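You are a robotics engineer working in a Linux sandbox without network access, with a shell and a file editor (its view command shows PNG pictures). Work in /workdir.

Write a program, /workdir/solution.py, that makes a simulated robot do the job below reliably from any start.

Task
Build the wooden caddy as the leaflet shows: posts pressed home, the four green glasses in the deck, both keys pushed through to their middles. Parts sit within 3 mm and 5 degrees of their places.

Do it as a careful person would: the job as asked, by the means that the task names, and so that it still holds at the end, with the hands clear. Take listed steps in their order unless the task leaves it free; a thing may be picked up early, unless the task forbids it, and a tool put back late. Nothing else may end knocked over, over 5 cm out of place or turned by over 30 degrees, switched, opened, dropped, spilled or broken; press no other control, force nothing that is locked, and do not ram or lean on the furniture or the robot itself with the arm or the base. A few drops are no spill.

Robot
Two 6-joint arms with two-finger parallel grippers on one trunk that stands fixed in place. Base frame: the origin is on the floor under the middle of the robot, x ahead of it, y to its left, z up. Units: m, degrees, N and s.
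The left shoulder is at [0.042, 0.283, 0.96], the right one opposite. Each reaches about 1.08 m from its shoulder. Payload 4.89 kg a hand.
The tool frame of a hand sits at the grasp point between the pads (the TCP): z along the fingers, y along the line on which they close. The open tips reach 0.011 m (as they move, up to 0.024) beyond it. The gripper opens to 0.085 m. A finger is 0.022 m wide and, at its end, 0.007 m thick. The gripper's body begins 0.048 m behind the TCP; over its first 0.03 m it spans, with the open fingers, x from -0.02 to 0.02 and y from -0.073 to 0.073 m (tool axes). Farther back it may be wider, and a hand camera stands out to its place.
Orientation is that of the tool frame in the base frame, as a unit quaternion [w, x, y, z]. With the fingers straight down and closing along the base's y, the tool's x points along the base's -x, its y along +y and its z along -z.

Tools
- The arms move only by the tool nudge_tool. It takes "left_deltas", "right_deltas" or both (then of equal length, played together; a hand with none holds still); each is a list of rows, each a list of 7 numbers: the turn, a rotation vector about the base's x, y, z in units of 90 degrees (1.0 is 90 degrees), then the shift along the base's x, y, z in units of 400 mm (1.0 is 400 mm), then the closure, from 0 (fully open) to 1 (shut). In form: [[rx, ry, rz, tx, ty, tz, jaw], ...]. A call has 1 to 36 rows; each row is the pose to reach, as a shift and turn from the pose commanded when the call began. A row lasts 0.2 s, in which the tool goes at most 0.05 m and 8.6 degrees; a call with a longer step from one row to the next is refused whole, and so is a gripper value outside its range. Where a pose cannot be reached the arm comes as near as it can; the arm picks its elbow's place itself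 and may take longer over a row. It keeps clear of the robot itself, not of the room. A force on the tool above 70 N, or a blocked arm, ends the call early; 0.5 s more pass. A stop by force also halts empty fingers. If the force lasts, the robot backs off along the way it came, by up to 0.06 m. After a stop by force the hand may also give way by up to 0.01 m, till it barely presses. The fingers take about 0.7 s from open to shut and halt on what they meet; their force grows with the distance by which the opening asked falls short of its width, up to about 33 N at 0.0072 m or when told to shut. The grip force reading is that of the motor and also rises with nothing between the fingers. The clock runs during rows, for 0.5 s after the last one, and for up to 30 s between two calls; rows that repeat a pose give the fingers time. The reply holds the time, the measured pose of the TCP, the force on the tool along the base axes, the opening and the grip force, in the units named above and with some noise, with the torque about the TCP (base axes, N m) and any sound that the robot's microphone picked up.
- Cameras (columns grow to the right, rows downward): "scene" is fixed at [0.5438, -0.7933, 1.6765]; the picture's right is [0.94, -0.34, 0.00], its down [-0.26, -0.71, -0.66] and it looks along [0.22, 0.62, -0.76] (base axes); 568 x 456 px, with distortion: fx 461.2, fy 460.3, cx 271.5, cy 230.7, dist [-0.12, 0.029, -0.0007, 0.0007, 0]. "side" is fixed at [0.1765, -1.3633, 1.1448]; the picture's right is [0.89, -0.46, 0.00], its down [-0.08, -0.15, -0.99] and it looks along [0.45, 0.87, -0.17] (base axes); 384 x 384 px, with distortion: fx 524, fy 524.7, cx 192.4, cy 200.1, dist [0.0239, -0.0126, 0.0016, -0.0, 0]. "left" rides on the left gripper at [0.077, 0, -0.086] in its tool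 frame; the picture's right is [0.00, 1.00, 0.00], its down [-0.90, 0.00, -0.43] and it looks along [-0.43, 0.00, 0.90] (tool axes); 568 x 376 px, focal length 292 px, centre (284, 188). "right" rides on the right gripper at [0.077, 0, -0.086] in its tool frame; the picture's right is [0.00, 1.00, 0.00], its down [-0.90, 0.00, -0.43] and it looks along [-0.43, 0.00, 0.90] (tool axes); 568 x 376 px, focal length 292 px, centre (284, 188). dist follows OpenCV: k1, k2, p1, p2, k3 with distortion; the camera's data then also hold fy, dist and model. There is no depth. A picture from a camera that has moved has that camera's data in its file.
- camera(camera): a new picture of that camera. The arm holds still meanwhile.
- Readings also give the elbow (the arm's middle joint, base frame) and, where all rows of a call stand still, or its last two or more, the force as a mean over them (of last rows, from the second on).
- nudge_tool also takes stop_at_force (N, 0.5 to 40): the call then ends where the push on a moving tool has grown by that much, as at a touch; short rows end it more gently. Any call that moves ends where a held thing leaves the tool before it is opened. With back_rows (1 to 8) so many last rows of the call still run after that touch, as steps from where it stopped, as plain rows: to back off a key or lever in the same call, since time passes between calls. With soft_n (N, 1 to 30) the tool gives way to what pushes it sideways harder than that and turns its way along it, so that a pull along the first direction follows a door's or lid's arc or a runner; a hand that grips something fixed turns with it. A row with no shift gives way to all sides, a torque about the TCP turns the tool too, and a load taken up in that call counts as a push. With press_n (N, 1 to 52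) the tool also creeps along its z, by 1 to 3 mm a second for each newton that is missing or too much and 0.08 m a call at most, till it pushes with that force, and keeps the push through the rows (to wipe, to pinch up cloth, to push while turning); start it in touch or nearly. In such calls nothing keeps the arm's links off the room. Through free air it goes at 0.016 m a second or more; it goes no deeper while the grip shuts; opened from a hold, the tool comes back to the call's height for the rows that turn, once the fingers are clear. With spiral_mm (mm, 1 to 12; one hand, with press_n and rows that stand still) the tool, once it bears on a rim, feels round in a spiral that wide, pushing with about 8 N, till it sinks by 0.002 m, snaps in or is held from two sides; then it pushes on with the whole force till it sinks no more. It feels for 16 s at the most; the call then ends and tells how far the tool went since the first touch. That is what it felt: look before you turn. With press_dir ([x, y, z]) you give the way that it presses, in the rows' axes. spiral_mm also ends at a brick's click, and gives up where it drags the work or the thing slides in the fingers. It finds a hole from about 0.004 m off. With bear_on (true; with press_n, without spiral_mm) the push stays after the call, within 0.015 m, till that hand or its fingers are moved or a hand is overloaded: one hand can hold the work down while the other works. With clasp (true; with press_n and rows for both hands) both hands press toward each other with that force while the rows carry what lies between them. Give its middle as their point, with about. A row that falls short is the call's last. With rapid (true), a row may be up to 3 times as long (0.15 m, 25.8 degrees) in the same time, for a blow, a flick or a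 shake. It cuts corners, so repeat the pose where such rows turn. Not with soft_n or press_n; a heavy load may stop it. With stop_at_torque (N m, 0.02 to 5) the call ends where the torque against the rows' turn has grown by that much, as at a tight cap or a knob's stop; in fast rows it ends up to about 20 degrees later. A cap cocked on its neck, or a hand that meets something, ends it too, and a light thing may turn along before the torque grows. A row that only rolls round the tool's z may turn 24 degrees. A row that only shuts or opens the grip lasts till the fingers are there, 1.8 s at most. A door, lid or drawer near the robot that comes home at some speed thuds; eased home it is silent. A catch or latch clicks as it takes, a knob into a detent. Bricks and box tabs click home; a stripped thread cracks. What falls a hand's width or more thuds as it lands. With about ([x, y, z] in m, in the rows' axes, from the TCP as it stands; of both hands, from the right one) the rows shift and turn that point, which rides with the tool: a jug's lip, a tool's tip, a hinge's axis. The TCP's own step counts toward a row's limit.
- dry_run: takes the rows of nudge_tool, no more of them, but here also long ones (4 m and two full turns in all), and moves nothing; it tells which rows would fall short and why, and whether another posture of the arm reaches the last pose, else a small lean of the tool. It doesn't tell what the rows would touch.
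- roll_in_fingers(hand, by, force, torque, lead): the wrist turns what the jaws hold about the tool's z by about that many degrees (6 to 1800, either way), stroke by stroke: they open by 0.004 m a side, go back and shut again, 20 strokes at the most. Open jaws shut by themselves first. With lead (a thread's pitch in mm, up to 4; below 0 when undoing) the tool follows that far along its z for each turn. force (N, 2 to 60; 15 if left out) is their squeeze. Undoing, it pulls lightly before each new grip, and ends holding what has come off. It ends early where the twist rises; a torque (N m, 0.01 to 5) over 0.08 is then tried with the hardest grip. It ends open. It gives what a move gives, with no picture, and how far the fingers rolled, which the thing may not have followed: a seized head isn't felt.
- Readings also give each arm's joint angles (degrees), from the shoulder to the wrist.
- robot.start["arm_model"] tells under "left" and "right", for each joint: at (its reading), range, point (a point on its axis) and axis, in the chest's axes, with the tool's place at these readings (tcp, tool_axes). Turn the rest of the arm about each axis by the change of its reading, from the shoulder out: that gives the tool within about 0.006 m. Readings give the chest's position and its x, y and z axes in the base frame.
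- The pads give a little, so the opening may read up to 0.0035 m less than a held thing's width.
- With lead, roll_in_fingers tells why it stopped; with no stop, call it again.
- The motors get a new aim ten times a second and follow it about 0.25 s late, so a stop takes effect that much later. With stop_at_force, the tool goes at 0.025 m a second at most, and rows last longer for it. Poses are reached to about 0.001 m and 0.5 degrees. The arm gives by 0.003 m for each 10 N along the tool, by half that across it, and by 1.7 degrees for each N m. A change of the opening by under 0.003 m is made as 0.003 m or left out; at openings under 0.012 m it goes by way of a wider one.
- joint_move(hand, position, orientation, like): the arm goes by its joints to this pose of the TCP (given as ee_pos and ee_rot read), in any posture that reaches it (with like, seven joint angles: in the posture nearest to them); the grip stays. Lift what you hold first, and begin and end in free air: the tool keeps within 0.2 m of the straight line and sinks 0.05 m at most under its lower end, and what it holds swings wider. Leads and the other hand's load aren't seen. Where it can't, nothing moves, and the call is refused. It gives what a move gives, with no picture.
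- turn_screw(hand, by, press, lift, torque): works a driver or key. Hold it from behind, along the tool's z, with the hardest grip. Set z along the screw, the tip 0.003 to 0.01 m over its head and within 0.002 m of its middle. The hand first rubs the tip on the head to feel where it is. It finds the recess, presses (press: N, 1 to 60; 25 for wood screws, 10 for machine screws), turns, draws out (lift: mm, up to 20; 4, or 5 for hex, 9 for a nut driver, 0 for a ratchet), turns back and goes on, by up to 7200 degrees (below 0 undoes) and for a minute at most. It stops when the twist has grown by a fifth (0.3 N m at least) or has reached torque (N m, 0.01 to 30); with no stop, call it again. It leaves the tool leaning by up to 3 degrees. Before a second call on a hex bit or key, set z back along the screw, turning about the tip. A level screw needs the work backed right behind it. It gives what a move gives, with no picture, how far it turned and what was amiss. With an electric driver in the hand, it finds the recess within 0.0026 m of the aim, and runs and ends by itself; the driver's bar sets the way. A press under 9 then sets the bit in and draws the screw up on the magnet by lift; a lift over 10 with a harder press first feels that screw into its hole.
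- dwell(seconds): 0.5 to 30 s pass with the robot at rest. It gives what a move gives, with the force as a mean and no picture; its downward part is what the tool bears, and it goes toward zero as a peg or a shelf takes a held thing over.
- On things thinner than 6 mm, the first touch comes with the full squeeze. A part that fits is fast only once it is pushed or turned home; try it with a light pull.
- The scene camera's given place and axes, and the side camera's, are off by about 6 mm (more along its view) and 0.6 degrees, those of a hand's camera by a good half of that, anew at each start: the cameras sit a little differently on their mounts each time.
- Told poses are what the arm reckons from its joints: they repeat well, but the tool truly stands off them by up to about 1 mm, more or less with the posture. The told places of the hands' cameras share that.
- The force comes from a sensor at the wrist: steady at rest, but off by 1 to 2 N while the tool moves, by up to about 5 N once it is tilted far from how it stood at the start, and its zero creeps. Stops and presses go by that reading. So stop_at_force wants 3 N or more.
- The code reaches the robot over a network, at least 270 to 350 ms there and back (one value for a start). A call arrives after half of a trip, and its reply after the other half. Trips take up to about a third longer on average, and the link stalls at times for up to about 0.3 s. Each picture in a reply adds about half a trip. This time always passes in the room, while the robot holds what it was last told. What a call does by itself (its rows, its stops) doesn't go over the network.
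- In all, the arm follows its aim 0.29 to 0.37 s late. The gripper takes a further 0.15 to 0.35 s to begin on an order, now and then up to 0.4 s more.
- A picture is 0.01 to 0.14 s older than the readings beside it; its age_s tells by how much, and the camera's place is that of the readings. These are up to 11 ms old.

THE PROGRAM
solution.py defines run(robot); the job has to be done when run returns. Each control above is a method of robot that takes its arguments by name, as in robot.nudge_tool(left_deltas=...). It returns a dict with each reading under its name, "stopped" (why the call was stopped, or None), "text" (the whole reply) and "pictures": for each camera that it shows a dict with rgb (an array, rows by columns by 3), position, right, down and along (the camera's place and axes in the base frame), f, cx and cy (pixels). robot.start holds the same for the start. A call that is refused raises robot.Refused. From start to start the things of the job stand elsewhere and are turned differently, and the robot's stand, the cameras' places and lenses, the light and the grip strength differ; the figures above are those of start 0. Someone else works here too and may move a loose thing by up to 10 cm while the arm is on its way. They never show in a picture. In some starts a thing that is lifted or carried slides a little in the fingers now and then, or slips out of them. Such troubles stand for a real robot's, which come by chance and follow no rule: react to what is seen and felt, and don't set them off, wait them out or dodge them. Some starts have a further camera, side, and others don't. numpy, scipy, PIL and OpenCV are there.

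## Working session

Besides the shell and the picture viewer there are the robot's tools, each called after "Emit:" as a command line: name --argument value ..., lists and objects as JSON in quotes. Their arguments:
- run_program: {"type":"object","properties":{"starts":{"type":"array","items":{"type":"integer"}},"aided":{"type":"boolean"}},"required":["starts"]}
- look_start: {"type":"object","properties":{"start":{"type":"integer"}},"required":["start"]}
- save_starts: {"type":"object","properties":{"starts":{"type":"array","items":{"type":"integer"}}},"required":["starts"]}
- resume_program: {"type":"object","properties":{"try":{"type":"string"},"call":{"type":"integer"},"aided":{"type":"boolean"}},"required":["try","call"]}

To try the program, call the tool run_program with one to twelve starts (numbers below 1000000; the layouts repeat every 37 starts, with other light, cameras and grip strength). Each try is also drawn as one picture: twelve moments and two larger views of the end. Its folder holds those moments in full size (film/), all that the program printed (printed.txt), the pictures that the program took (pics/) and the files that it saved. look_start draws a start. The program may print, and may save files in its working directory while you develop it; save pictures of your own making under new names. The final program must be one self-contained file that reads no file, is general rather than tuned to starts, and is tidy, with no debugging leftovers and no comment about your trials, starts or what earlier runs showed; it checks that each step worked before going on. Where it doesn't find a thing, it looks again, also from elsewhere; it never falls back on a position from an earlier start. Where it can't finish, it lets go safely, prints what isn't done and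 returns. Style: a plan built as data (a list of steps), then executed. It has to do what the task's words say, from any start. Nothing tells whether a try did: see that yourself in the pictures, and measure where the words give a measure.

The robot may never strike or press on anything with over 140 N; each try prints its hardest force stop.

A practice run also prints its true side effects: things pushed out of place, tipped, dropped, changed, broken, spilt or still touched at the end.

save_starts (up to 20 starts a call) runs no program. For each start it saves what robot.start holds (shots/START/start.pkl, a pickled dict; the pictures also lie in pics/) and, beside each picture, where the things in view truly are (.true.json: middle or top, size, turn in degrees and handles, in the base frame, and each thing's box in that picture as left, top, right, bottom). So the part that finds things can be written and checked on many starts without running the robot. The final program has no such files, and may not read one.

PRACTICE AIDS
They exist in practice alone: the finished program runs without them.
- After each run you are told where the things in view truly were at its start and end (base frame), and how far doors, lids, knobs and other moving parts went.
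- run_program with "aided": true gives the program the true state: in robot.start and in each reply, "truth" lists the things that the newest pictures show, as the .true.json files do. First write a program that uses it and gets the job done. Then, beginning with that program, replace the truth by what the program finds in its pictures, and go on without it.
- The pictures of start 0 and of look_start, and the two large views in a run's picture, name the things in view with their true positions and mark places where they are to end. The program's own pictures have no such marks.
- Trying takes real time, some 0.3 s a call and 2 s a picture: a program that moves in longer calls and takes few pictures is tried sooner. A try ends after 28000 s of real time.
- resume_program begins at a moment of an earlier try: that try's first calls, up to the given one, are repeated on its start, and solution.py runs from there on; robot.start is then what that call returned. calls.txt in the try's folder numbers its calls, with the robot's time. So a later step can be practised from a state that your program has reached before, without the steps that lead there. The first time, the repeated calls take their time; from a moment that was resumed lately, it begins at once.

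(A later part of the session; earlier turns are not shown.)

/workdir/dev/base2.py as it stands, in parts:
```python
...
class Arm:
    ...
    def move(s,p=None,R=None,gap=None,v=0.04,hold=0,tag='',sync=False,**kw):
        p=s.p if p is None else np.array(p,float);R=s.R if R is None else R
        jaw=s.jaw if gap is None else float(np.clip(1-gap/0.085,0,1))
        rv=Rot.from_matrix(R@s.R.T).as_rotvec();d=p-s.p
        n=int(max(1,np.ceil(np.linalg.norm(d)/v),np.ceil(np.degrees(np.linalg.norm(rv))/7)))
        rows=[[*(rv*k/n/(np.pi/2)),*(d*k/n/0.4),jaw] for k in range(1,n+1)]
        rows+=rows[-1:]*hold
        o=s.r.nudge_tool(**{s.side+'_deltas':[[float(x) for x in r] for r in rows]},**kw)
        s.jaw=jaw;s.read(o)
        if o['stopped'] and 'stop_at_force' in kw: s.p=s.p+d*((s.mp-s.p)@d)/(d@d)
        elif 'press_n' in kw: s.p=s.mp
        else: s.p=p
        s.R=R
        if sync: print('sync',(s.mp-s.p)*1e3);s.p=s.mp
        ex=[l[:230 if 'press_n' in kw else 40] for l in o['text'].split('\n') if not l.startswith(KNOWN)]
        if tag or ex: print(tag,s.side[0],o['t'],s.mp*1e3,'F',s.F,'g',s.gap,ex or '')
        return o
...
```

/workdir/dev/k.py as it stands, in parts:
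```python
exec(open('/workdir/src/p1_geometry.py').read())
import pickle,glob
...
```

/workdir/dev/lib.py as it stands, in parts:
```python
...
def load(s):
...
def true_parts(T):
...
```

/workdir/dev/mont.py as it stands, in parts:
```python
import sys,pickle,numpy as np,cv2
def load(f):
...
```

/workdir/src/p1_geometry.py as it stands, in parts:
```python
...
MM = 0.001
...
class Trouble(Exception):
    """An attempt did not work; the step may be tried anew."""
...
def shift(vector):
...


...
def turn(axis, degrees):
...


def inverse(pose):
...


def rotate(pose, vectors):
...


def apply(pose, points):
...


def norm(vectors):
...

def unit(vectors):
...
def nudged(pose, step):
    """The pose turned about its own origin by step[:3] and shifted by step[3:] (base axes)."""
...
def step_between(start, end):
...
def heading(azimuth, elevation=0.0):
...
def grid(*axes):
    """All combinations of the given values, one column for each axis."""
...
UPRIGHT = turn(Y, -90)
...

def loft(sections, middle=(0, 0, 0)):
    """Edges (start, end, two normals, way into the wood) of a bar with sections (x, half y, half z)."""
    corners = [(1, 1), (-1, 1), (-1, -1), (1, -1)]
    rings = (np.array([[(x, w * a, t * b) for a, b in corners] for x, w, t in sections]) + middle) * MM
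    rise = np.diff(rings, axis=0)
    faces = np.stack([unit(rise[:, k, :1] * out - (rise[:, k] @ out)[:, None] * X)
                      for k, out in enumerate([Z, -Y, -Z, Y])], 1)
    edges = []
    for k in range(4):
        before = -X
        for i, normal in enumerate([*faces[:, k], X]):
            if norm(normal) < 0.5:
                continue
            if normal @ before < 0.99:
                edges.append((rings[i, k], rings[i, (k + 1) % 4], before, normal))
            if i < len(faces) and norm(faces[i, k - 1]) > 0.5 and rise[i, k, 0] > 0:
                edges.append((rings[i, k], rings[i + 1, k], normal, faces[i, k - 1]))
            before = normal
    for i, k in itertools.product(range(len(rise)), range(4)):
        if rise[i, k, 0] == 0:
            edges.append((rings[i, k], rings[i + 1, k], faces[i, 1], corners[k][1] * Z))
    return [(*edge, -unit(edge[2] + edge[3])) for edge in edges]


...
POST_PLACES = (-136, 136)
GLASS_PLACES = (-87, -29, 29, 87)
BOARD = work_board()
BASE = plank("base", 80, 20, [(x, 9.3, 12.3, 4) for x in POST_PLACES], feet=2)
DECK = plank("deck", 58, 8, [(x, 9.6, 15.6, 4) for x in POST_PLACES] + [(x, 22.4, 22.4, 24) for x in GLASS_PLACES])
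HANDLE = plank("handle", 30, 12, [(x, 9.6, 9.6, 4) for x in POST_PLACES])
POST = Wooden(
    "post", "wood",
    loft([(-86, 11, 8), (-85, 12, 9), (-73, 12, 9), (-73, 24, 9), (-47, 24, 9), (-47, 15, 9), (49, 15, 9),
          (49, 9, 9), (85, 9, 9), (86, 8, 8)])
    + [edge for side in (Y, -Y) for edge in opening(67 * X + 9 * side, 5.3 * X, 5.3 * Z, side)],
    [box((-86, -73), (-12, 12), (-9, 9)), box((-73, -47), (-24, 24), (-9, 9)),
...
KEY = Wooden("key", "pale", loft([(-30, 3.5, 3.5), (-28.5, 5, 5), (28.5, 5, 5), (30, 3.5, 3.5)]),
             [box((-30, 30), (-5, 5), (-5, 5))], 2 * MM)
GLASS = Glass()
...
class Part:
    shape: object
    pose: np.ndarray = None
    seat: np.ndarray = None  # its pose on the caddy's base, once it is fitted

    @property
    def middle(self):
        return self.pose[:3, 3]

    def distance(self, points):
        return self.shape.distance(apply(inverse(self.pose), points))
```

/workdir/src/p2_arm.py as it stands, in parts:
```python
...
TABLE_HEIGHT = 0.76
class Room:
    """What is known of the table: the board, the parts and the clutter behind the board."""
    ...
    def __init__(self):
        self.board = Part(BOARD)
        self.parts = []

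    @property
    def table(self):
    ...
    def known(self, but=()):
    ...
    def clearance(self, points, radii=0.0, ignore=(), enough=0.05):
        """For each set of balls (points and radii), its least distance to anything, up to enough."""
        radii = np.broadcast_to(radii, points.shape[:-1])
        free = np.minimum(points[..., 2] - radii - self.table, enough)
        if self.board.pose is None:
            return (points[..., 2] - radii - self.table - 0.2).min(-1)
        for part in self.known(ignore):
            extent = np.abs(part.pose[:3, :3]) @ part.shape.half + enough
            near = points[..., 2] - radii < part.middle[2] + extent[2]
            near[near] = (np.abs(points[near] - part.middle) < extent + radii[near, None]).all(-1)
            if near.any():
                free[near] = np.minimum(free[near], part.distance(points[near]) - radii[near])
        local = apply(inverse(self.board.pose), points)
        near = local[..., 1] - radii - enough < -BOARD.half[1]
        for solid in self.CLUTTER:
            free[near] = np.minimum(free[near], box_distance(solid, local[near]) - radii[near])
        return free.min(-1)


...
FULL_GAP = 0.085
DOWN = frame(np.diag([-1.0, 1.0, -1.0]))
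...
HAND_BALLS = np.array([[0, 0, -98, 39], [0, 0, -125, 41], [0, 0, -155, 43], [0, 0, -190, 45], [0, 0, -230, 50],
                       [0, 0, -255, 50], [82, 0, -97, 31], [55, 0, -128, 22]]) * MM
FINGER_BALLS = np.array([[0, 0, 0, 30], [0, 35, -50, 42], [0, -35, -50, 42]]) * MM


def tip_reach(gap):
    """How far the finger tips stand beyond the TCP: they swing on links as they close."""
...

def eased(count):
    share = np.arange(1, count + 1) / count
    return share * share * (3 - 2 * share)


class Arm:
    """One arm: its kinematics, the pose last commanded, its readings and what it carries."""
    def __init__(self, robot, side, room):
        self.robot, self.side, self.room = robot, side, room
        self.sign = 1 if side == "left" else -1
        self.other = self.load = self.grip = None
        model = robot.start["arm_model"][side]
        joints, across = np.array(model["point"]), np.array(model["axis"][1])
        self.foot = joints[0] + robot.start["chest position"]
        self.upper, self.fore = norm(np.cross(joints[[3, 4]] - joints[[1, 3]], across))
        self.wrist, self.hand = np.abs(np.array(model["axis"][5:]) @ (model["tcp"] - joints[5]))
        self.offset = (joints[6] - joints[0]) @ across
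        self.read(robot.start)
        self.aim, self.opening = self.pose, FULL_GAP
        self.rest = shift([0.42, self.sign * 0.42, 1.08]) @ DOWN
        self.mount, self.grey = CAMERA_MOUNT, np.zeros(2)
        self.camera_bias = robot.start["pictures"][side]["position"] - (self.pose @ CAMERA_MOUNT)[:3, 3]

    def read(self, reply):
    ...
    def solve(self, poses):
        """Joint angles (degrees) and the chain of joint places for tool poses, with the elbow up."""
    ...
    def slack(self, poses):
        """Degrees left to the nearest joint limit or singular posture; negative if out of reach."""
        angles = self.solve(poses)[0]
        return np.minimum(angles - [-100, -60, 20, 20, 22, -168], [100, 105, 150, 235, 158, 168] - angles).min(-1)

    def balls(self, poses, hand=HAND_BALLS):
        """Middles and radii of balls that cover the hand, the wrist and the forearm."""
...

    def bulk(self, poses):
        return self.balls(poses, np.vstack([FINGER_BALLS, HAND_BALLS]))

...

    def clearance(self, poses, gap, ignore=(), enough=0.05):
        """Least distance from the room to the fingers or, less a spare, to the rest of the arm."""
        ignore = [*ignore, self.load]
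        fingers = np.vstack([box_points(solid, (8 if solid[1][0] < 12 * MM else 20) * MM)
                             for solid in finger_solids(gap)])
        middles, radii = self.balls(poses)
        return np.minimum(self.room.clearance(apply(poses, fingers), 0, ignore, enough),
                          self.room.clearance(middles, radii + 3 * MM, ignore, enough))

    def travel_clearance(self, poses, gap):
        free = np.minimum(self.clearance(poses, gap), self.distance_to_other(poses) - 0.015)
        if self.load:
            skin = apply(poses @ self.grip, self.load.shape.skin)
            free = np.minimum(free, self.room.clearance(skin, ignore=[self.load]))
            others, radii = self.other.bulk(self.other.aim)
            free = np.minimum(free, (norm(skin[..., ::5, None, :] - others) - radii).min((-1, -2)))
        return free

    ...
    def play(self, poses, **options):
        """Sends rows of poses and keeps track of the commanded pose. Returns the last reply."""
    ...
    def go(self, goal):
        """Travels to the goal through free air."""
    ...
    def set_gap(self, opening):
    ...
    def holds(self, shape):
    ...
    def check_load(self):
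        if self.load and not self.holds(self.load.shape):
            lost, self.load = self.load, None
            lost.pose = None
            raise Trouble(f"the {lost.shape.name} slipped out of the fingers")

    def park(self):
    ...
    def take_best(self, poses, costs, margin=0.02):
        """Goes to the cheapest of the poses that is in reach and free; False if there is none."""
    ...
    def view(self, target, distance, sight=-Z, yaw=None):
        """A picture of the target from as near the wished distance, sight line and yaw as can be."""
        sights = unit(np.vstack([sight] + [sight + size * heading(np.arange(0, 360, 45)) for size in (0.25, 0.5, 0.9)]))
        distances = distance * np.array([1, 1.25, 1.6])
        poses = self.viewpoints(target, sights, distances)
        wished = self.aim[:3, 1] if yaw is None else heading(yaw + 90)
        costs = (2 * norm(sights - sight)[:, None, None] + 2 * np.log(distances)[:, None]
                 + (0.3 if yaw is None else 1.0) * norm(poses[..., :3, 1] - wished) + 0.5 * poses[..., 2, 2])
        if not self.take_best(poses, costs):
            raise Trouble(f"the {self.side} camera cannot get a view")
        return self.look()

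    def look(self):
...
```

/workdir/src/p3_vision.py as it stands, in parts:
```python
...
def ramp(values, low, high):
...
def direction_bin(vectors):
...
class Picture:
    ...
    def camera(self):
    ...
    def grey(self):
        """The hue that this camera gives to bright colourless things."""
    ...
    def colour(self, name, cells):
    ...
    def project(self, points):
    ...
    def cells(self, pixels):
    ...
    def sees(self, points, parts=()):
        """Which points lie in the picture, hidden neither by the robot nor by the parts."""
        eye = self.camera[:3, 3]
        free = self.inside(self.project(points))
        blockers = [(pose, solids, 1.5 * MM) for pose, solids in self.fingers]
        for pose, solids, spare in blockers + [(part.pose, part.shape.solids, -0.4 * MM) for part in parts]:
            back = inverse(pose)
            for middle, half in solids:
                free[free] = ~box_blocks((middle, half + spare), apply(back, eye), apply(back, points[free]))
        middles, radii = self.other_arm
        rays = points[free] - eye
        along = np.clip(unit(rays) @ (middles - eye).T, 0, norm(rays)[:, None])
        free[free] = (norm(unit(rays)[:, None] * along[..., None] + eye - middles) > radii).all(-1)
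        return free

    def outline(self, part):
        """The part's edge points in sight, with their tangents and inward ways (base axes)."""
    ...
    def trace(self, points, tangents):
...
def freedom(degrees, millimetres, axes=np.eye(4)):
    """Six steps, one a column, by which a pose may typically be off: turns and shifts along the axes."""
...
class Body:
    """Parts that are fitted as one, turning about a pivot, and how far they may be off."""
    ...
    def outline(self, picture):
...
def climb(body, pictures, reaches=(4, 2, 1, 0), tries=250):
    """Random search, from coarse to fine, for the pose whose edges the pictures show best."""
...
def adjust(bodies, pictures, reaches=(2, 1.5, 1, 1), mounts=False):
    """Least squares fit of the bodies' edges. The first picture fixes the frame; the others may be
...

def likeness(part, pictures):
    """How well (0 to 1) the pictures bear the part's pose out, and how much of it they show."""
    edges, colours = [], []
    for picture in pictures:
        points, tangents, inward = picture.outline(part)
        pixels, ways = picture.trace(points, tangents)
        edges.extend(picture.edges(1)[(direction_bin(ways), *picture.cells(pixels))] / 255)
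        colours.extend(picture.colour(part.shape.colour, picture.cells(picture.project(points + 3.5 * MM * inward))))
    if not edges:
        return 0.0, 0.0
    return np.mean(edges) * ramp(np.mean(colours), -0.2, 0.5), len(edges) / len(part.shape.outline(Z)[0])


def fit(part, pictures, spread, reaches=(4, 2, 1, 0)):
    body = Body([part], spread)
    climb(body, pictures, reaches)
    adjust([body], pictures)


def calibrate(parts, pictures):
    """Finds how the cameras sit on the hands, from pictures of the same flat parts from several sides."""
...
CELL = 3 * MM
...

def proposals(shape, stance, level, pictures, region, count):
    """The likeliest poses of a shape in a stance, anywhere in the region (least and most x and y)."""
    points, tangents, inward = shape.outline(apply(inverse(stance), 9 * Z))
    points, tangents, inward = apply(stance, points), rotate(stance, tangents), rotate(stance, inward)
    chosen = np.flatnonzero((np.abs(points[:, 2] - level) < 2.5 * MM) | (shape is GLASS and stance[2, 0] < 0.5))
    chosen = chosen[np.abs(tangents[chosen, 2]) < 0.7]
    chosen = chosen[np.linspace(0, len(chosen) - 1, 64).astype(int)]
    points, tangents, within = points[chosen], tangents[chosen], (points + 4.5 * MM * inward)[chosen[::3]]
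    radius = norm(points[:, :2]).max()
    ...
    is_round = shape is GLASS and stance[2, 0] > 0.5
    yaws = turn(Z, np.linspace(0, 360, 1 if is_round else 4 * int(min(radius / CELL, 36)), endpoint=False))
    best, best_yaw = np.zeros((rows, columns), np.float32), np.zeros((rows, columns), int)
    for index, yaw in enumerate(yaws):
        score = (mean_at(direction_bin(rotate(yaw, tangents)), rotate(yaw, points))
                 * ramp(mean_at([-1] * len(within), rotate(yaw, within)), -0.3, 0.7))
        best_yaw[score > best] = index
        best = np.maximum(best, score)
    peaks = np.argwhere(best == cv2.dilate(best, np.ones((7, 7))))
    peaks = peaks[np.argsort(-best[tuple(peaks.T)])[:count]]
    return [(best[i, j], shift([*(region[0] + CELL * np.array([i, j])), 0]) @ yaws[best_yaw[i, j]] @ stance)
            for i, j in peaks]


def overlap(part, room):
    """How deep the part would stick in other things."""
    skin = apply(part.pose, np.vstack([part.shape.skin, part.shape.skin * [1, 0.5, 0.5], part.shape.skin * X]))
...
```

```bash
cd /workdir && python3 - <<'E'
s=open('src/p3_vision.py').read()
old=s[s.index('def likeness('):s.index('def fit(')]
new='''def likeness(part, pictures):
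    """How well (0 to 1) the pictures bear out the part's lengthwise edges, cross edges and colour."""
    edges, lengthwise, colours = [], [], []
    for picture in pictures:
        points, tangents, inward = picture.outline(part)
        pixels, ways = picture.trace(points, tangents)
        edges.extend(picture.edges(1)[(direction_bin(ways), *picture.cells(pixels))] / 255)
        lengthwise.extend(np.abs(tangents @ part.pose[:3, 0]) > 0.9)
        colours.extend(picture.colour(part.shape.colour, picture.cells(picture.project(points + 3.5 * MM * inward))))
    if len(edges) < 10:
        return 0.0
    groups = [np.compress(np.equal(lengthwise, kind), edges) for kind in set(lengthwise)]
    shown = np.average([np.log(group.mean() + 0.01) for group in groups], weights=[len(g) ** 0.5 for g in groups])
    return np.exp(shown) * ramp(np.mean(colours), -0.2, 0.5)


'''
s=s.replace(old,new)
s+='''def showing(part, pictures):
    """The nearest few of the pictures that show most of the part."""
    skin = apply(part.pose, part.shape.skin[::3])
    shares = np.array([picture.sees(skin).mean() for picture in pictures])
    good = [picture for picture, share in zip(pictures, shares) if share > max(0.3, 0.6 * shares.max())]
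    return sorted(good, key=lambda picture: norm(picture.camera[:3, 3] - part.middle))[:4]


def candidates(shape, room, pictures, region, floor, lean=0.3):
    """Fitted poses, with their likeness, of such parts resting at about the height of that floor."""
    found = []
    for stance, level in shape.stances:
        poses = proposals(shape, shift(floor * Z) @ stance, floor + level, pictures, region)
        poses = [pose for pose in poses if overlap(Part(shape, pose), room) < 5 * MM][:6]
        if shape is BOARD or (shape is GLASS and stance[2, 0] < 0.5):
            poses += [nudged(pose, np.array([0, 0, np.pi, 0, 0, 0])) for pose in poses]
        for pose in poses:
            part = Part(shape, pose)
            views = showing(part, pictures)
            if views:
                fit(part, views, freedom((lean, lean, 0.16 / shape.half[0]), (3, 3, 1 + lean), pose))
                found.append((likeness(part, views), part.pose))
    return found


'''
s=s.replace("def proposals(shape, stance, level, pictures, region, count):","def proposals(shape, stance, level, pictures, region):")
old=s[s.index("    peaks = np.argwhere("):s.index("def overlap")]
new='''    peaks = np.argwhere((best == cv2.dilate(best, np.ones((7, 7)))) & (best > 0.25))
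    peaks = peaks[np.argsort(-best[tuple(peaks.T)])[:30]]
    return [shift([*(region[0] + CELL * peak), 0]) @ yaws[best_yaw[tuple(peak)]] @ stance for peak in peaks]


'''
s=s.replace(old,new)
open('src/p3_vision.py','w').write(s)

s=open('src/p1_geometry.py').read()
s=s.replace('''    seat: np.ndarray = None  # its pose on the caddy's base, once it is fitted
''','''    seat: np.ndarray = None  # its pose on the caddy's base, once it is fitted
    last_seen: np.ndarray = None

    def lose(self):
        self.last_seen, self.pose = self.middle, None
''')
s=s.replace('''def loft(''','''def balls_block(middles, radii, eyes, points):
    """Which of the sight lines from the eyes to the points pass through one of the balls."""
    rays, centres = (points - eyes)[..., None, :], middles - eyes[..., None, :]
    along = np.clip((unit(rays) * centres).sum(-1), 0, norm(rays))
    return (norm(unit(rays) * along[..., None] - centres) < radii).any(-1)


def loft(''')
open('src/p1_geometry.py','w').write(s)
s=open('src/p3_vision.py').read()
old=s[s.index("        middles, radii = self.other_arm"):s.index("        return free\n")]
s=s.replace(old,"        free[free] = ~balls_block(*self.other_arm, eye, points[free])\n")
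open('src/p3_vision.py','w').write(s)

s=open('src/p2_arm.py').read()
s=s.replace('''            return (points[..., 2] - radii - self.table - 0.2).min(-1)
''','''            return (points[..., 2] - radii - self.table - 0.2).min(-1)
        unseen = [0.19 if part.seat is not None else 0.07 for part in self.parts if part.pose is None]
        if unseen and self.wary:
            free = np.minimum(free, points[..., 2] - radii - self.table - max(unseen))
''')
s=s.replace("        self.parts = []\n","        self.parts = []\n        self.wary = True  # whether to keep above any place where a missing part might be\n")
s=s.replace("FINGER_BALLS = np.array([[0, 0, 0, 30], [0, 35, -50, 42], [0, -35, -50, 42]]) * MM\n","")
s=s.replace('''def eased(''','''def finger_balls(gap):
    pieces = [(4, 10, 14), (6, -10, 16), (14, -38, 26), (14, -65, 28)]
    return np.array([[0, side * (gap / 2 / MM + out), z, radius] for out, z, radius in pieces for side in (1, -1)]) * MM


def eased(''')
old=s[s.index("    def bulk("):s.index("    def clearance(self, poses, gap")]
new='''    def bulk(self, poses, gap):
        return self.balls(poses, np.vstack([finger_balls(gap), HAND_BALLS]))

    def space(self):
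        """Balls that cover the arm where it is, or along the way that is reserved for it."""
        middles, radii = self.bulk(*(self.reserved or (self.aim[None], self.gap)))
        return middles.reshape(-1, 3), np.tile(radii, len(middles))

    def distance_to_other(self, poses, gap):
        middles, radii = self.bulk(poses, gap)
        others, other_radii = self.other.space()
        return (norm(middles[..., None, :] - others) - radii[:, None] - other_radii).min((-1, -2))

'''
s=s.replace(old,new).replace("self.distance_to_other(poses) - 0.015","self.distance_to_other(poses, gap) - 0.015").replace("self.other.bulk(self.other.aim)","self.other.space()")
s=s.replace("self.other = self.load = self.grip = None","self.other = self.load = self.grip = self.reserved = None")
s=s.replace("            lost.pose = None\n","            lost.lose()\n")
s=s.replace('''        if not self.take_best(poses, costs):''','''        hidden = balls_block(*self.other.bulk(self.other.aim, self.other.gap), (poses @ self.mount)[..., None, :3, 3],
                             target + 0.03 * np.vstack([np.eye(3), -np.eye(3)]))
        if not self.take_best(poses, costs + 3 * hidden.mean(-1)):''')
open('src/p2_arm.py','w').write(s)
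E
cat > src/p4_job.py <<'E'
# ------------------------------------------------------------------ the plan

@dataclass
class Kind:
    """How parts of one shape are gripped and put in. Lengths in mm, angles in degrees."""
    shape: object
    places: tuple  # where along it the fingers may close, the best first
    depths: tuple  # how far the finger tips may reach past that place, the best first
    tilts: tuple  # least, best and most lean of the hand toward the part's +x end
    rolls: int  # how many turns about its length leave it the same
    reversible: bool  # whether its two ends are alike
    way: np.ndarray  # the direction in which it goes in, in the axes of the caddy's base
    travel: float  # from its first touch to its seat
    force: float  # N; a harder push on the way means that it is caught

    @property
    def width(self):
        return 2 * self.shape.half[1]

    @property
    def symmetries(self):
        turns = turn(X, np.arange(self.rolls) * 360 / self.rolls)
        return np.concatenate([turns, turn(Z, 180) @ turns]) if self.reversible else turns


@dataclass(eq=False)
class Step:
    name: str
    kind: Kind
    seat: np.ndarray  # in the axes of the caddy's base


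POSTS = Kind(POST, (10, 20, 0, 30, -15), (6, 3, 0, -2), (10, 35, 65), 2, False, -Z, 13, 6)
DECKS = Kind(DECK, (0, 12, -12, 25, -25, 45, -45), (11, 8, 5, 2), (-30, 0, 30), 2, True, -Z, 133, 8)
GLASSES = Kind(GLASS, (18, 10, 0, -10), (9, 5), (0, 90, 180), 24, False, -Z, 34, 5)
HANDLES = Kind(HANDLE, (0, 15, -15, 30, -30, 50, -50), (12, 9, 6, 3), (-40, 0, 40), 2, True, -Z, 37, 8)
KEYS = Kind(KEY, (-23, -25, -21), (5, 3, 1, -1), (-60, -30, 0), 4, True, -Y, 39, 10)

PLAN = [
    Step("right post", POSTS, shift(np.array([POST_PLACES[0], 0, 83]) * MM) @ UPRIGHT),
    Step("left post", POSTS, shift(np.array([POST_PLACES[1], 0, 83]) * MM) @ UPRIGHT),
    Step("deck", DECKS, shift(40 * MM * Z)),
    *[Step(f"glass {number}", GLASSES, shift(np.array([place, 0, 42]) * MM) @ UPRIGHT)
      for number, place in enumerate(GLASS_PLACES[::-1], 1)],
    Step("handle", HANDLES, shift(138 * MM * Z)),
    Step("left key", KEYS, shift(np.array([POST_PLACES[1], 0, 150]) * MM) @ turn(Z, -90)),
    Step("right key", KEYS, shift(np.array([POST_PLACES[0], 0, 150]) * MM) @ turn(Z, -90)),
]
ATTEMPTS = 8
SURE, LIKELY = 0.5, 0.38  # likeness
APPROACH = shift(-0.06 * Z)


def note(*words):
    pass


def grasps(kind, pose):
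    """Tool poses (in the part's axes) that grip a part lying in that pose, and how poor each is."""
    least, best, most = kind.tilts
    place, depth, tilt, side = grid(kind.places, kind.depths, np.arange(least, most + 1, 5), (0, 180)).T
    poses = (shift(np.outer(place * MM, X)) @ turn(Y, tilt) @ DOWN @ turn(Z, side)
             @ shift(np.outer(depth * MM - tip_reach(kind.width), Z)))
    costs = np.abs(place - kind.places[0]) / 40 + (kind.depths[0] - depth) / 8 + ((tilt - best) / 35) ** 2
    if kind is POSTS:
        costs += side / 90  # the camera should face the tenon
    poses, costs = (kind.symmetries[:, None] @ poses).reshape(-1, 4, 4), np.tile(costs, len(kind.symmetries))
    slant = np.abs(poses[:, :3, 1] @ pose[2, :3])
    usable = (slant < slant.min() + 0.1) & (poses[:, :3, 2] @ pose[2, :3] < -0.3)
    return poses[usable], costs[usable]


def strain(arm, poses):
    """A cost that grows toward the limits of the arm's reach."""
    slack = arm.slack(poses)
    return np.where((slack > 1) & (poses[..., 2, 2] < -0.15), np.exp(-np.maximum(slack, 0) / 8), np.inf)


class Job:
    def __init__(self, robot):
        self.room = Room()
        self.arms = left, right = Arm(robot, "left", self.room), Arm(robot, "right", self.room)
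        left.other, right.other = right, left
        self.base = Part(BASE)
        self.room.parts = [self.base, *(Part(step.kind.shape) for step in PLAN)]
        self.fitted = {}

    # --- finding things

    def missing(self, shape=None):
        return [part for part in self.room.parts
                if part.pose is None and part.seat is None and shape in (None, part.shape)]

    def on_board(self, along, across):
        return apply(self.room.board.pose, np.array([along, across, 0.015]))

    def spot(self, shapes, pictures, least, lean=0.3):
        """Gives the missing parts of these shapes the best poses that the pictures bear out."""
        corners = np.array([self.on_board(*corner)[:2] for corner in grid((-0.55, 0.48), (-0.21, 0.29))])
        region = np.array([corners.min(0), corners.max(0)])
        for shape in shapes:
            found = []
            for height in (9, 19, 0, 29) if self.missing(shape) else ():
                found += candidates(shape, self.room, pictures, region, self.room.table + height * MM, lean)
            for value, pose in sorted(found, key=lambda entry: -entry[0]):
                if value > least and self.missing(shape) and overlap(Part(shape, pose), self.room) < 4 * MM:
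                    self.missing(shape)[0].pose = pose
                    note("spot", shape.name, value, pose)

    def find_board(self):
        for ahead, aside in ((0.62, 0.2), (0.7, 0.28), (0.5, 0.24)):
            pictures = []
            for arm in self.arms:
                arm.go(shift([ahead, arm.sign * aside, 1.15]) @ turn(Y, 12) @ DOWN)
                pictures.append(arm.look())
                arm.grey = pictures[-1].grey()
            found = candidates(BOARD, self.room, pictures, np.array([[0.4, -0.3], [1.0, 0.3]]), TABLE_HEIGHT, 0.05)
            found = [entry for entry in found if entry[1][1, 0] > 0]
            value, pose = max(found, key=lambda entry: entry[0], default=(0, None))
            note("board", value, pose)
            if value > 0.25:
                self.room.board.pose = pose
                return pictures
        raise Trouble("the work board is not to be seen")

    def survey(self):
        """Looks the board over from several sides, calibrates the cameras and finds the parts."""
        pictures = self.find_board()
        self.spot((DECK, BASE, POST, HANDLE), pictures, 0.3)
        for arm in self.arms:
            arm.other.park()
            for along, across, distance, azimuth, dip in SURVEY:
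                azimuth *= arm.sign
                pictures.append(arm.view(self.on_board(arm.sign * along, across), distance, heading(azimuth, -dip),
                                         -azimuth))
        calibrate(self.room.known(), pictures)
        for part in self.room.known(but=[self.room.board]):
            if likeness(part, showing(part, pictures)) < SURE:
                part.lose()
        self.spot(SEARCH_ORDER, pictures, LIKELY)

    def look_at(self, point, distance, sight=-Z):
        """A picture of the point by the nearer free hand."""
        arm = min(self.arms, key=lambda arm: norm(arm.foot - point) + bool(arm.load))
        arm.other.park()
        arm.set_gap(FULL_GAP)
        return arm.view(point, distance, sight)

    def search(self, shape):
        """Looks for the missing parts where they were last, then all over the board and around it."""
        self.room.wary = True
        pictures = []
        for part in self.missing():
            if part.last_seen is not None:
                point = np.array([*part.last_seen[:2], self.room.table + 0.02])
                pictures += [self.look_at(point, 0.27, heading(azimuth, -65)) for azimuth in (-70, 70)]
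        if pictures:
            self.spot(SEARCH_ORDER, pictures, SURE, 3)
        for sight in (-Z, heading(0, -60)):
            if self.missing():
                for along, across in ((0.3, -0.07), (0.3, 0.13), (0.05, 0.13), (0.05, -0.07), (-0.15, 0.03),
                                      (-0.35, -0.07), (-0.35, 0.13)):
                    pictures.append(self.look_at(self.on_board(along, across), 0.3, sight))
                self.spot(SEARCH_ORDER, pictures, LIKELY, 3)
        if self.base.pose is None or not self.loose(shape):
            raise Trouble(f"the {self.missing()[0].shape.name} is not to be found")
        self.room.wary = False

    def loose(self, shape):
        return [part for part in self.room.known() if part.shape is shape and part.seat is None]

    def settle_caddy(self):
        """Lets the base's x point to the left, and the fitted parts follow the base."""
        if self.base.pose[1, 0] < 0:
            self.base.pose = self.base.pose @ turn(Z, 180)
        for part in self.fitted.values():
            part.pose = self.base.pose @ part.seat

    def caddy(self, scale=1.0):
        firm = [part for part in self.fitted.values() if part.shape is POST]
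        return Body([self.base, *firm], scale * freedom((0.05, 0.05, 0.4), (1.2, 1.2, 0.4)))

    # --- choosing grips

    def way(self, step):
        return rotate(self.base.pose, step.kind.way)

    def targets(self, step):
        targets = self.base.pose @ step.seat @ step.kind.symmetries
        return targets

    def path(self, step, tools):
        """Tool poses along the way in, and away again, for tool poses at the seat."""
        backs = np.linspace(0, step.kind.travel * MM + 0.03, 4)
        return np.stack([*(shift(-back * self.way(step)) @ tools for back in backs),
                         tools @ shift(-0.025 * Z), tools @ APPROACH], -3)

    def can_place(self, arm, step, tools, part):
        return arm.clearance(self.path(step, tools), step.kind.width + 7 * MM, [part], 0.01).min(-1) > 1.5 * MM

    def opening_for(self, arm, kind, part, tools, ignore=()):
        """For each tool pose, the widest useful opening with which it can close in; else zero."""
        gaps = np.zeros(len(tools))
        closes = arm.clearance(tools, kind.width, [part, *ignore], 0.01) > 1.2 * MM
        for spare in (0.024, 0.014, 0.007):
            todo = closes & (gaps == 0)
            if todo.any():
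                way_in = tools[todo, None] @ shift(np.outer([0, -0.012, -0.03, -0.06], Z))
                free = arm.clearance(way_in, kind.width + spare + 3 * MM, ignore, 0.01).min(-1)
                gaps[todo] = np.where(free > 1.2 * MM, kind.width + spare, 0)
        return gaps

    def best_grip(self, arm, part, step):
        """The cheapest (cost, grasp, opening) with which the arm can both pick and fit the part."""
        local, costs = grasps(step.kind, part.pose)
        picks = part.pose @ local
        costs = costs + strain(arm, picks) + strain(arm, picks @ APPROACH) + strain(arm, shift(0.04 * Z) @ picks)
        local, picks, costs = (values[np.isfinite(costs)] for values in (local, picks, costs))
        places = self.targets(step) @ local[:, None]
        rolls = arm.solve(picks)[0][:, None, 5], arm.solve(places)[0][..., 5]
        hovers = shift(-(step.kind.travel * MM + 0.03) * self.way(step)) @ places
        costs = (costs[:, None] + strain(arm, places) + strain(arm, hovers) + strain(arm, places @ APPROACH)
                 + (np.abs(rolls[0]) / 2 + np.abs(rolls[0] - rolls[1])) / 300)
        order = np.argsort(costs, None)[:min(np.isfinite(costs).sum(), 6000)]
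        gaps = np.full(len(picks), np.nan)
        for first in range(0, len(order), 40):
            rows, columns = np.unravel_index(order[first:first + 40], costs.shape)
            new = np.unique(rows[np.isnan(gaps[rows])])
            gaps[new] = self.opening_for(arm, step.kind, part, picks[new])
            rows, columns = rows[gaps[rows] > 0], columns[gaps[rows] > 0]
            for index in np.flatnonzero(self.can_place(arm, step, places[rows, columns], part))[:1]:
                return costs[rows[index], columns[index]], local[rows[index]], gaps[rows[index]]
        return np.inf, None, None

    # --- handling

    def fetch(self, step):
        """Picks up a part for the step and returns the arm that holds it."""
        options = [(*self.best_grip(arm, part, step), arm, part)
                   for arm in self.arms for part in self.loose(step.kind.shape)]
        note("options", [option[0] for option in options])
        cost, grasp, gap, arm, part = min(options, key=lambda option: option[0])
        if grasp is None:
            raise Trouble(f"no hand can get a grip on the {step.kind.shape.name}")
        self.pick(arm, part, grasp, gap)
        return arm

    def pick(self, arm, part, grasp, gap):
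        arm.other.park()
        arm.set_gap(FULL_GAP)
        arm.go(part.pose @ grasp @ APPROACH)
        picture = arm.look()
        before = part.pose
        fit(part, [picture], freedom((0.3, 0.3, 0.05 / part.shape.half[0]), (1.5, 1.5, 0.4)))
        note("pick", arm.side, part.shape.name, likeness(part, [picture]), step_between(before, part.pose), part.pose @ grasp, gap)
        if likeness(part, [picture]) < 0.33:
            part.lose()
            raise Trouble(f"the {part.shape.name} is not where it was")
        arm.set_gap(gap)
        goal = part.pose @ grasp
        arm.line(goal @ shift(-0.045 * Z), 0.008)
        if arm.line(goal, 0.004, rest=1, stop_at_force=8)["stopped"]:
            arm.line(goal @ APPROACH)
            part.lose()
            raise Trouble(f"the fingers met something on their way to the {part.shape.name}")
        arm.set_gap(0)
        note("gap", arm.gap)
        if not arm.holds(part.shape):
            arm.set_gap(gap)
            arm.line(goal @ APPROACH)
            part.lose()
            raise Trouble(f"the fingers missed the {part.shape.name}")
        arm.load, arm.grip = part, inverse(grasp)
        arm.line(shift(0.04 * Z) @ arm.aim, 0.008)
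        arm.check_load()

    def measure(self, arm, pictures):
        """Finds how the load lies in the fingers and where the caddy stands, as this arm reckons."""
        part, tool = arm.load, pictures[0].tool
        wobble = 2 if part.shape is GLASS else 0.4
        before, base = arm.grip, self.base.pose
        for scale in (1, 3):
            part.pose = tool @ arm.grip
            bodies = [Body([part], freedom((wobble, 3 * scale, wobble), (2.5 * scale, 0.5, 2.5 * scale), tool),
                           apply(tool, 0.012 * Z)), self.caddy(scale)]
            for body in bodies:
                climb(body, pictures, (4 * scale, 3, 1, 0))
            adjust(bodies, pictures)
            self.settle_caddy()
            note("measure", likeness(part, pictures), likeness(self.base, pictures),
                 step_between(before, inverse(pictures[0].tool) @ part.pose), step_between(base, self.base.pose))
            if min(likeness(part, pictures), likeness(self.base, pictures)) > LIKELY:
                break
        arm.grip = inverse(pictures[0].tool) @ part.pose

    def target_for(self, arm, step):
        """The seat, out of the equal ones, that suits the present grip best."""
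        targets = self.targets(step)
        tools = targets @ inverse(arm.grip)
        costs = (strain(arm, self.path(step, tools)).sum(-1) / 2
                 + np.abs(arm.solve(tools)[0][:, 5] - arm.solve(arm.aim)[0][5]) / 300)
        costs[~self.can_place(arm, step, tools, arm.load)] = np.inf
        return step.seat @ step.kind.symmetries[costs.argmin()] if np.isfinite(costs.min()) else None

    def insert(self, arm, step, seat):
        """Brings the load before its seat, lines it up by sight and slides it in."""
        kind = step.kind

        def tool(back):
            return shift(-back * self.way(step)) @ self.base.pose @ seat @ inverse(arm.grip)

        back = kind.travel * MM + 0.025
        arm.go(tool(back))
        arm.reserved = self.path(step, tool(0)), FULL_GAP
        mouth = apply(self.base.pose @ step.seat, WATCH[kind.shape] * MM)
        watch = arm.other.view(mouth, 0.2 + kind.shape.half[0] * (kind.reversible) * 0.3, heading(35 * arm.sign, -40))
        arm.reserved = None
        self.measure(arm, [arm.look(), watch])
        back = kind.travel * MM + 0.006
        for _ in range(4):
            arm.line(tool(back + 0.006), 0.006)
            arm.line(tool(back), 0.003)
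            arm.check_load()
            own = arm.look()
            self.measure(arm, [own, arm.other.look()])
            lag = 0.7 * step_between(own.tool, arm.aim)
            note("lag", lag / 0.7, "move", step_between(own.tool, tool(back)))
            arm.line(nudged(tool(back - 0.004), lag), 0.002)
            note("entry", step_between(arm.pose, tool(back - 0.004)))
            reply = arm.line(nudged(tool(-0.003), lag), 0.003, rest=1, stop_at_force=kind.force)
            arm.check_load()
            short = (tool(0) - arm.pose)[:3, 3] @ self.way(step)
            note("slid", short / MM, arm.force, reply["stopped"], "snap" in reply["text"])
            if short < 3.5 * MM:
                return
            back = short + 0.006
            arm.line(shift(-0.006 * self.way(step)) @ arm.aim, 0.003)
        raise Trouble(f"the {kind.shape.name} does not go in")

    def release(self, arm):
        arm.load = None
        arm.set_gap(arm.gap + 7 * MM)
        arm.line(arm.aim @ APPROACH, 0.008)

    def attempt(self, step):
        if self.missing():
            self.search(step.kind.shape)
        self.settle_caddy()
        arm = next((arm for arm in self.arms if arm.load), None) or self.fetch(step)
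        part, seat = arm.load, self.target_for(arm, step)
        self.insert(arm, step, seat)
        if step.kind is POSTS:
            reply = arm.play([arm.aim] * 3, press_n=35, spiral_mm=1, press_dir=[0, 0, -1])
            note("press", reply["text"][-300:])
        self.release(arm)
        part.seat, self.fitted[step] = seat, part
        self.settle_caddy()
        pictures = [arm.look(), arm.other.look()]
        bodies = [Body([part], freedom(1, 1.5)), Body([self.base], freedom((0.05, 0.05, 0.4), (1.2, 1.2, 0.4)))]
        for body in bodies:
            climb(body, pictures)
        adjust(bodies, pictures)
        note("verify", step.name, likeness(part, pictures), step_between(self.base.pose @ seat, part.pose))
        self.settle_caddy()


SEARCH_ORDER = DECK, BASE, POST, HANDLE, KEY, GLASS
SURVEY = [(0.3, 0.11, 0.3, 0, 90), (0.3, -0.07, 0.3, 0, 90), (0.14, 0.03, 0.24, 0, 55), (0.12, 0.05, 0.24, -90, 55),
          (0.2, 0.03, 0.24, 90, 70), (0.0, 0.05, 0.22, -30, 80)]
WATCH = {POST: -65 * X, DECK: 110 * Z, GLASS: 20 * X, HANDLE: 20 * Z, KEY: -15 * X}


def run(robot):
    job = Job(robot)
    job.survey()
    for step in PLAN[:8]:
        for _ in range(3):
            try:
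                job.attempt(step)
                break
            except Trouble as trouble:
                print(f"{step.name}: {trouble}")
        else:
            break
    for arm in job.arms:
        arm.park()
E
cat > dev/hooks.py <<'E'


# ---- DEV HOOKS
import pickle as _pk, time as _tm, traceback as _tb, os as _os
_LOG=[];_N=[0]
def _fmt(w):
    if isinstance(w,np.ndarray):
        if w.shape==(4,4): return 'p%s x%s z%s'%(_fmt((w[:3,3]*1000)),_fmt(w[:3,0]),_fmt(w[:3,2]))
        if w.shape==(6,): return '<%s|%s>'%(_fmt(np.degrees(w[:3]))[1:-1],_fmt(w[3:]*1000)[1:-1])
        return '['+' '.join(_fmt(x) for x in w)+']'
    if isinstance(w,(list,tuple)): return '['+' '.join(_fmt(x) for x in w)+']'
    if isinstance(w,(float,np.floating)): return '%.1f'%w if abs(w)>=10 else '%.2f'%w if abs(w)>=.1 or abs(w)<.005 else '%.3f'%w
    return str(w)
def note(*words):
    line='#%d '%_N[0]+' '.join(_fmt(w) for w in words)
    if _os.environ.get('REPLAY'): _print(line)
    else:
        with open('notes.txt','a') as f: f.write(line+'\n')
import builtins as _b
_print=_b.print
def print(*a):
    if not _os.environ.get('REPLAY'): _print(*a)
    note('PRINT',*a)
class _Rec:
    def __init__(s,r):
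        s.r=r;s.start=r.start;s.Refused=r.Refused;s.f=open('rec.pkl','wb');_pk.dump(dict(r.start),s.f)
    def __getattr__(s,n):
        def call(**k):
            o=getattr(s.r,n)(**k);_N[0]+=1;_pk.dump((n,k,dict(o)),s.f);s.f.flush()
            t=o['text']
            if 'heard' in t: note('HEARD',t[t.index('heard'):][:60].split('\n')[0])
            if o['stopped'] and 'stop_at_force' not in k: note('STOPPED',o['stopped'])
            if 'out of reach' in t: note('REACH')
            return o
        return call
_run=run
def run(robot):
    t=_tm.time();c=_tm.process_time()
    try: _run(_Rec(robot))
    except Exception: print(_tb.format_exc()[-900:])
    note('END real %.0f cpu %.0f'%(_tm.time()-t,_tm.process_time()-c))
E
cat > dev/build.sh <<'E'
cd /workdir; cat src/p*.py dev/hooks.py > solution.py; python3 -c "import ast;ast.parse(open('solution.py').read())"
E
cat > dev/t6.py <<'E'
exec(open('dev/lib.py').read())
os.environ['REPLAY']='1';exec(open('dev/hooks.py').read())
for s in map(int,sys.argv[1:]):
    room,A,P,T=load(s);B,parts=true_parts(T)
    job=Job(A['left'].robot)
    for p in P: p.arm=job.arms[p.arm.side=='right']
    for p in P[:2]: p.arm.grey=p.grey()
    t=time.time()
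    found=candidates(BOARD,job.room,P[:2],np.array([[0.4,-0.3],[1.0,0.3]]),TABLE_HEIGHT,.05);note([f[0] for f in found],time.time()-t)
    job.room.board.pose=max([f for f in found if f[1][1,0]>0],key=lambda e:e[0])[1]
    job.spot((DECK,BASE,POST,HANDLE),P[:2],.3);note(time.time()-t)
    calibrate(job.room.known(),P[:14]);note([likeness(p,showing(p,P[:14])) for p in job.room.known()],job.room.table,time.time()-t)
    job.spot(SEARCH_ORDER,P[:14],LIKELY);note(time.time()-t)
    job.settle_caddy()
    for step in PLAN:
        t=time.time()
        options=[(*job.best_grip(arm,part,step),arm,part) for arm in job.arms for part in job.loose(step.kind.shape)]
        cost,grasp,gap,arm,part=min(options,key=lambda o:o[0])
        note(step.name,[o[0] for o in options],arm.side,gap,None if grasp is None else part.pose@grasp,time.time()-t)
        part.seat=step.seat;job.fitted[step]=part;job.settle_caddy()
E
python3 dev/t6.py 17 8
```

```text
#0 [0.35 0.43 0.32 0.19 0.15 0.20 0.25 0.24 0.25 0.27 0.30 0.27] 1.12
#0 spot deck 0.69 p[533.9 81.5 775.2] x[-0.00 1.00 0.008] z[0.00 -0.008 1.00]
#0 spot base 0.65 p[649.5 89.1 783.4] x[0.00 -1.00 0.00] z[0.00 0.00 1.00]
#0 spot post 0.72 p[517.3 381.8 790.8] x[1.00 0.00 0.00] z[-0.00 -0.00 1.00]
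#0 spot post 0.69 p[517.8 304.5 791.0] x[1.00 0.00 0.00] z[-0.00 -0.00 1.00]
#0 spot handle 0.90 p[626.0 91.2 769.6] x[-0.00 -1.00 0.00] z[0.00 0.00 1.00]
#0 10.4
#0 [0.52 0.57 0.73 0.77 0.71 0.51] 0.76 12.8
#0 spot key 0.66 p[502.5 -34.1 770.0] x[1.00 0.00 -0.00] z[0.00 0.00 1.00]
#0 spot key 0.63 p[684.6 363.5 797.8] x[-1.00 -0.006 0.00] z[0.00 -0.00 1.00]
#0 spot glass 0.63 p[619.2 -188.6 799.7] x[-0.00 -0.00 1.00] z[-1.00 0.00 -0.00]
#0 spot glass 0.59 p[527.8 -300.5 782.7] x[-0.30 -0.95 0.069] z[0.024 0.065 1.00]
#0 spot glass 0.58 p[689.2 -311.2 783.9] x[0.035 -1.00 0.067] z[-0.008 0.067 1.00]
#0 spot glass 0.46 p[692.0 333.0 794.1] x[-0.016 1.00 0.068] z[0.008 -0.068 1.00]
#0 23.4
#0 right post [1.11 1.12 inf inf] left 0.072 p[536.8 376.8 798.7] x[-0.82 -0.00 0.57] z[-0.57 -0.00 -0.82] 0.031
#0 left post [1.04 inf] left 0.072 p[537.1 298.8 798.5] x[-0.82 -0.006 0.57] z[-0.57 -0.00 -0.82] 0.019
#0 deck [0.89 0.88] right 0.082 p[534.4 79.7 796.3] x[0.00 -1.00 -0.005] z[-0.00 0.005 -1.00] 0.11
#0 glass 1 [0.16 inf inf inf 0.091 1.42 1.09 inf] right 0.070 p[618.1 -189.0 830.2] x[-0.96 -0.26 -0.091] z[0.087 0.024 -1.00] 2.20
#0 glass 2 [inf inf inf 1.45 1.09 inf] right 0.070 p[690.2 -340.5 790.2] x[-0.019 0.40 0.91] z[-0.030 0.91 -0.40] 1.20
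#0 glass 3 [inf inf 1.39 inf] right 0.070 p[519.2 -328.0 790.0] x[0.15 0.46 0.87] z[0.26 0.84 -0.48] 1.22
#0 glass 4 [inf inf] left None None 1.28
#0 handle [inf inf] left None None 1.32
#0 left key [inf 0.28 inf 1.04] left 0.034 p[655.1 363.3 815.7] x[-0.94 -0.006 -0.34] z[0.34 0.00 -0.94] 0.35
#0 right key [inf inf] left None None 0.35
#0 [0.29 0.26 0.38 0.23 0.26 0.17 0.35 0.22 0.15 0.20 0.21 0.27] 1.10
#0 spot deck 0.81 p[639.0 25.8 785.3] x[-0.00 1.00 -0.014] z[0.00 0.014 1.00]
#0 spot base 0.80 p[754.9 26.4 780.8] x[-0.00 -1.00 0.014] z[-0.00 0.014 1.00]
#0 spot post 0.77 p[630.3 -48.9 776.5] x[-0.100 -1.00 -0.00] z[0.00 -0.00 1.00]
#0 spot post 0.76 p[620.1 242.9 786.0] x[1.00 0.00 -0.00] z[0.00 0.00 1.00]
#0 spot handle 0.76 p[559.1 25.5 787.6] x[0.00 -1.00 0.008] z[-0.00 0.008 1.00]
#0 10.1
#0 [0.71 0.75 0.051 0.77 0.82 0.76] 0.76 12.7
#0 spot key 0.62 p[790.7 254.9 784.7] x[1.00 0.005 0.00] z[-0.00 -0.00 1.00]
#0 spot key 0.57 p[788.4 253.4 788.1] x[1.00 0.007 -0.00] z[0.00 -0.00 1.00]
#0 spot glass 0.59 p[678.0 -357.5 784.0] x[0.015 -1.00 0.071] z[-0.00 0.071 1.00]
#0 spot glass 0.59 p[626.7 -348.6 783.9] x[0.24 -0.97 0.067] z[-0.016 0.065 1.00]
#0 spot glass 0.57 p[735.6 -204.6 801.9] x[-0.00 0.008 1.00] z[-1.00 -0.00 -0.00]
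#0 spot glass 0.55 p[784.5 -290.7 803.1] x[-0.00 -0.00 1.00] z[-1.00 0.00 -0.00]
#0 24.7
#0 right post [inf 1.29 inf inf] left 0.072 p[641.3 247.0 794.8] x[-0.77 -0.00 0.64] z[-0.64 -0.00 -0.77] 0.15
#0 left post [inf inf] left None None 0.14
#0 deck [0.15 0.22] left 0.082 p[635.1 29.6 792.6] x[-0.00 1.00 -0.008] z[-0.00 -0.008 -1.00] 0.075
#0 glass 1 [inf inf 0.50 1.51 inf inf 0.19 0.17] right 0.070 p[782.4 -291.2 833.4] x[-0.95 -0.25 -0.17] z[0.17 0.046 -0.98] 1.99
#0 glass 2 [inf inf 0.35 inf inf 0.12] right 0.070 p[734.4 -204.7 832.3] x[-0.96 -0.26 -0.089] z[0.088 0.015 -1.00] 1.45
#0 glass 3 [inf inf inf inf] left None None 0.82
#0 glass 4 [inf 0.53] right 0.070 p[633.8 -377.5 789.1] x[-0.077 0.31 0.95] z[-0.22 0.92 -0.32] 0.051
#0 handle [0.18 0.24] left 0.054 p[554.9 29.6 797.7] x[-0.00 1.00 -0.007] z[0.00 -0.007 -1.00] 0.089
#0 left key [inf inf inf inf] left None None 0.19
#0 right key [0.11 0.39] left 0.034 p[755.9 253.2 804.5] x[-0.87 -0.005 -0.50] z[0.50 0.00 -0.87] 0.080
```

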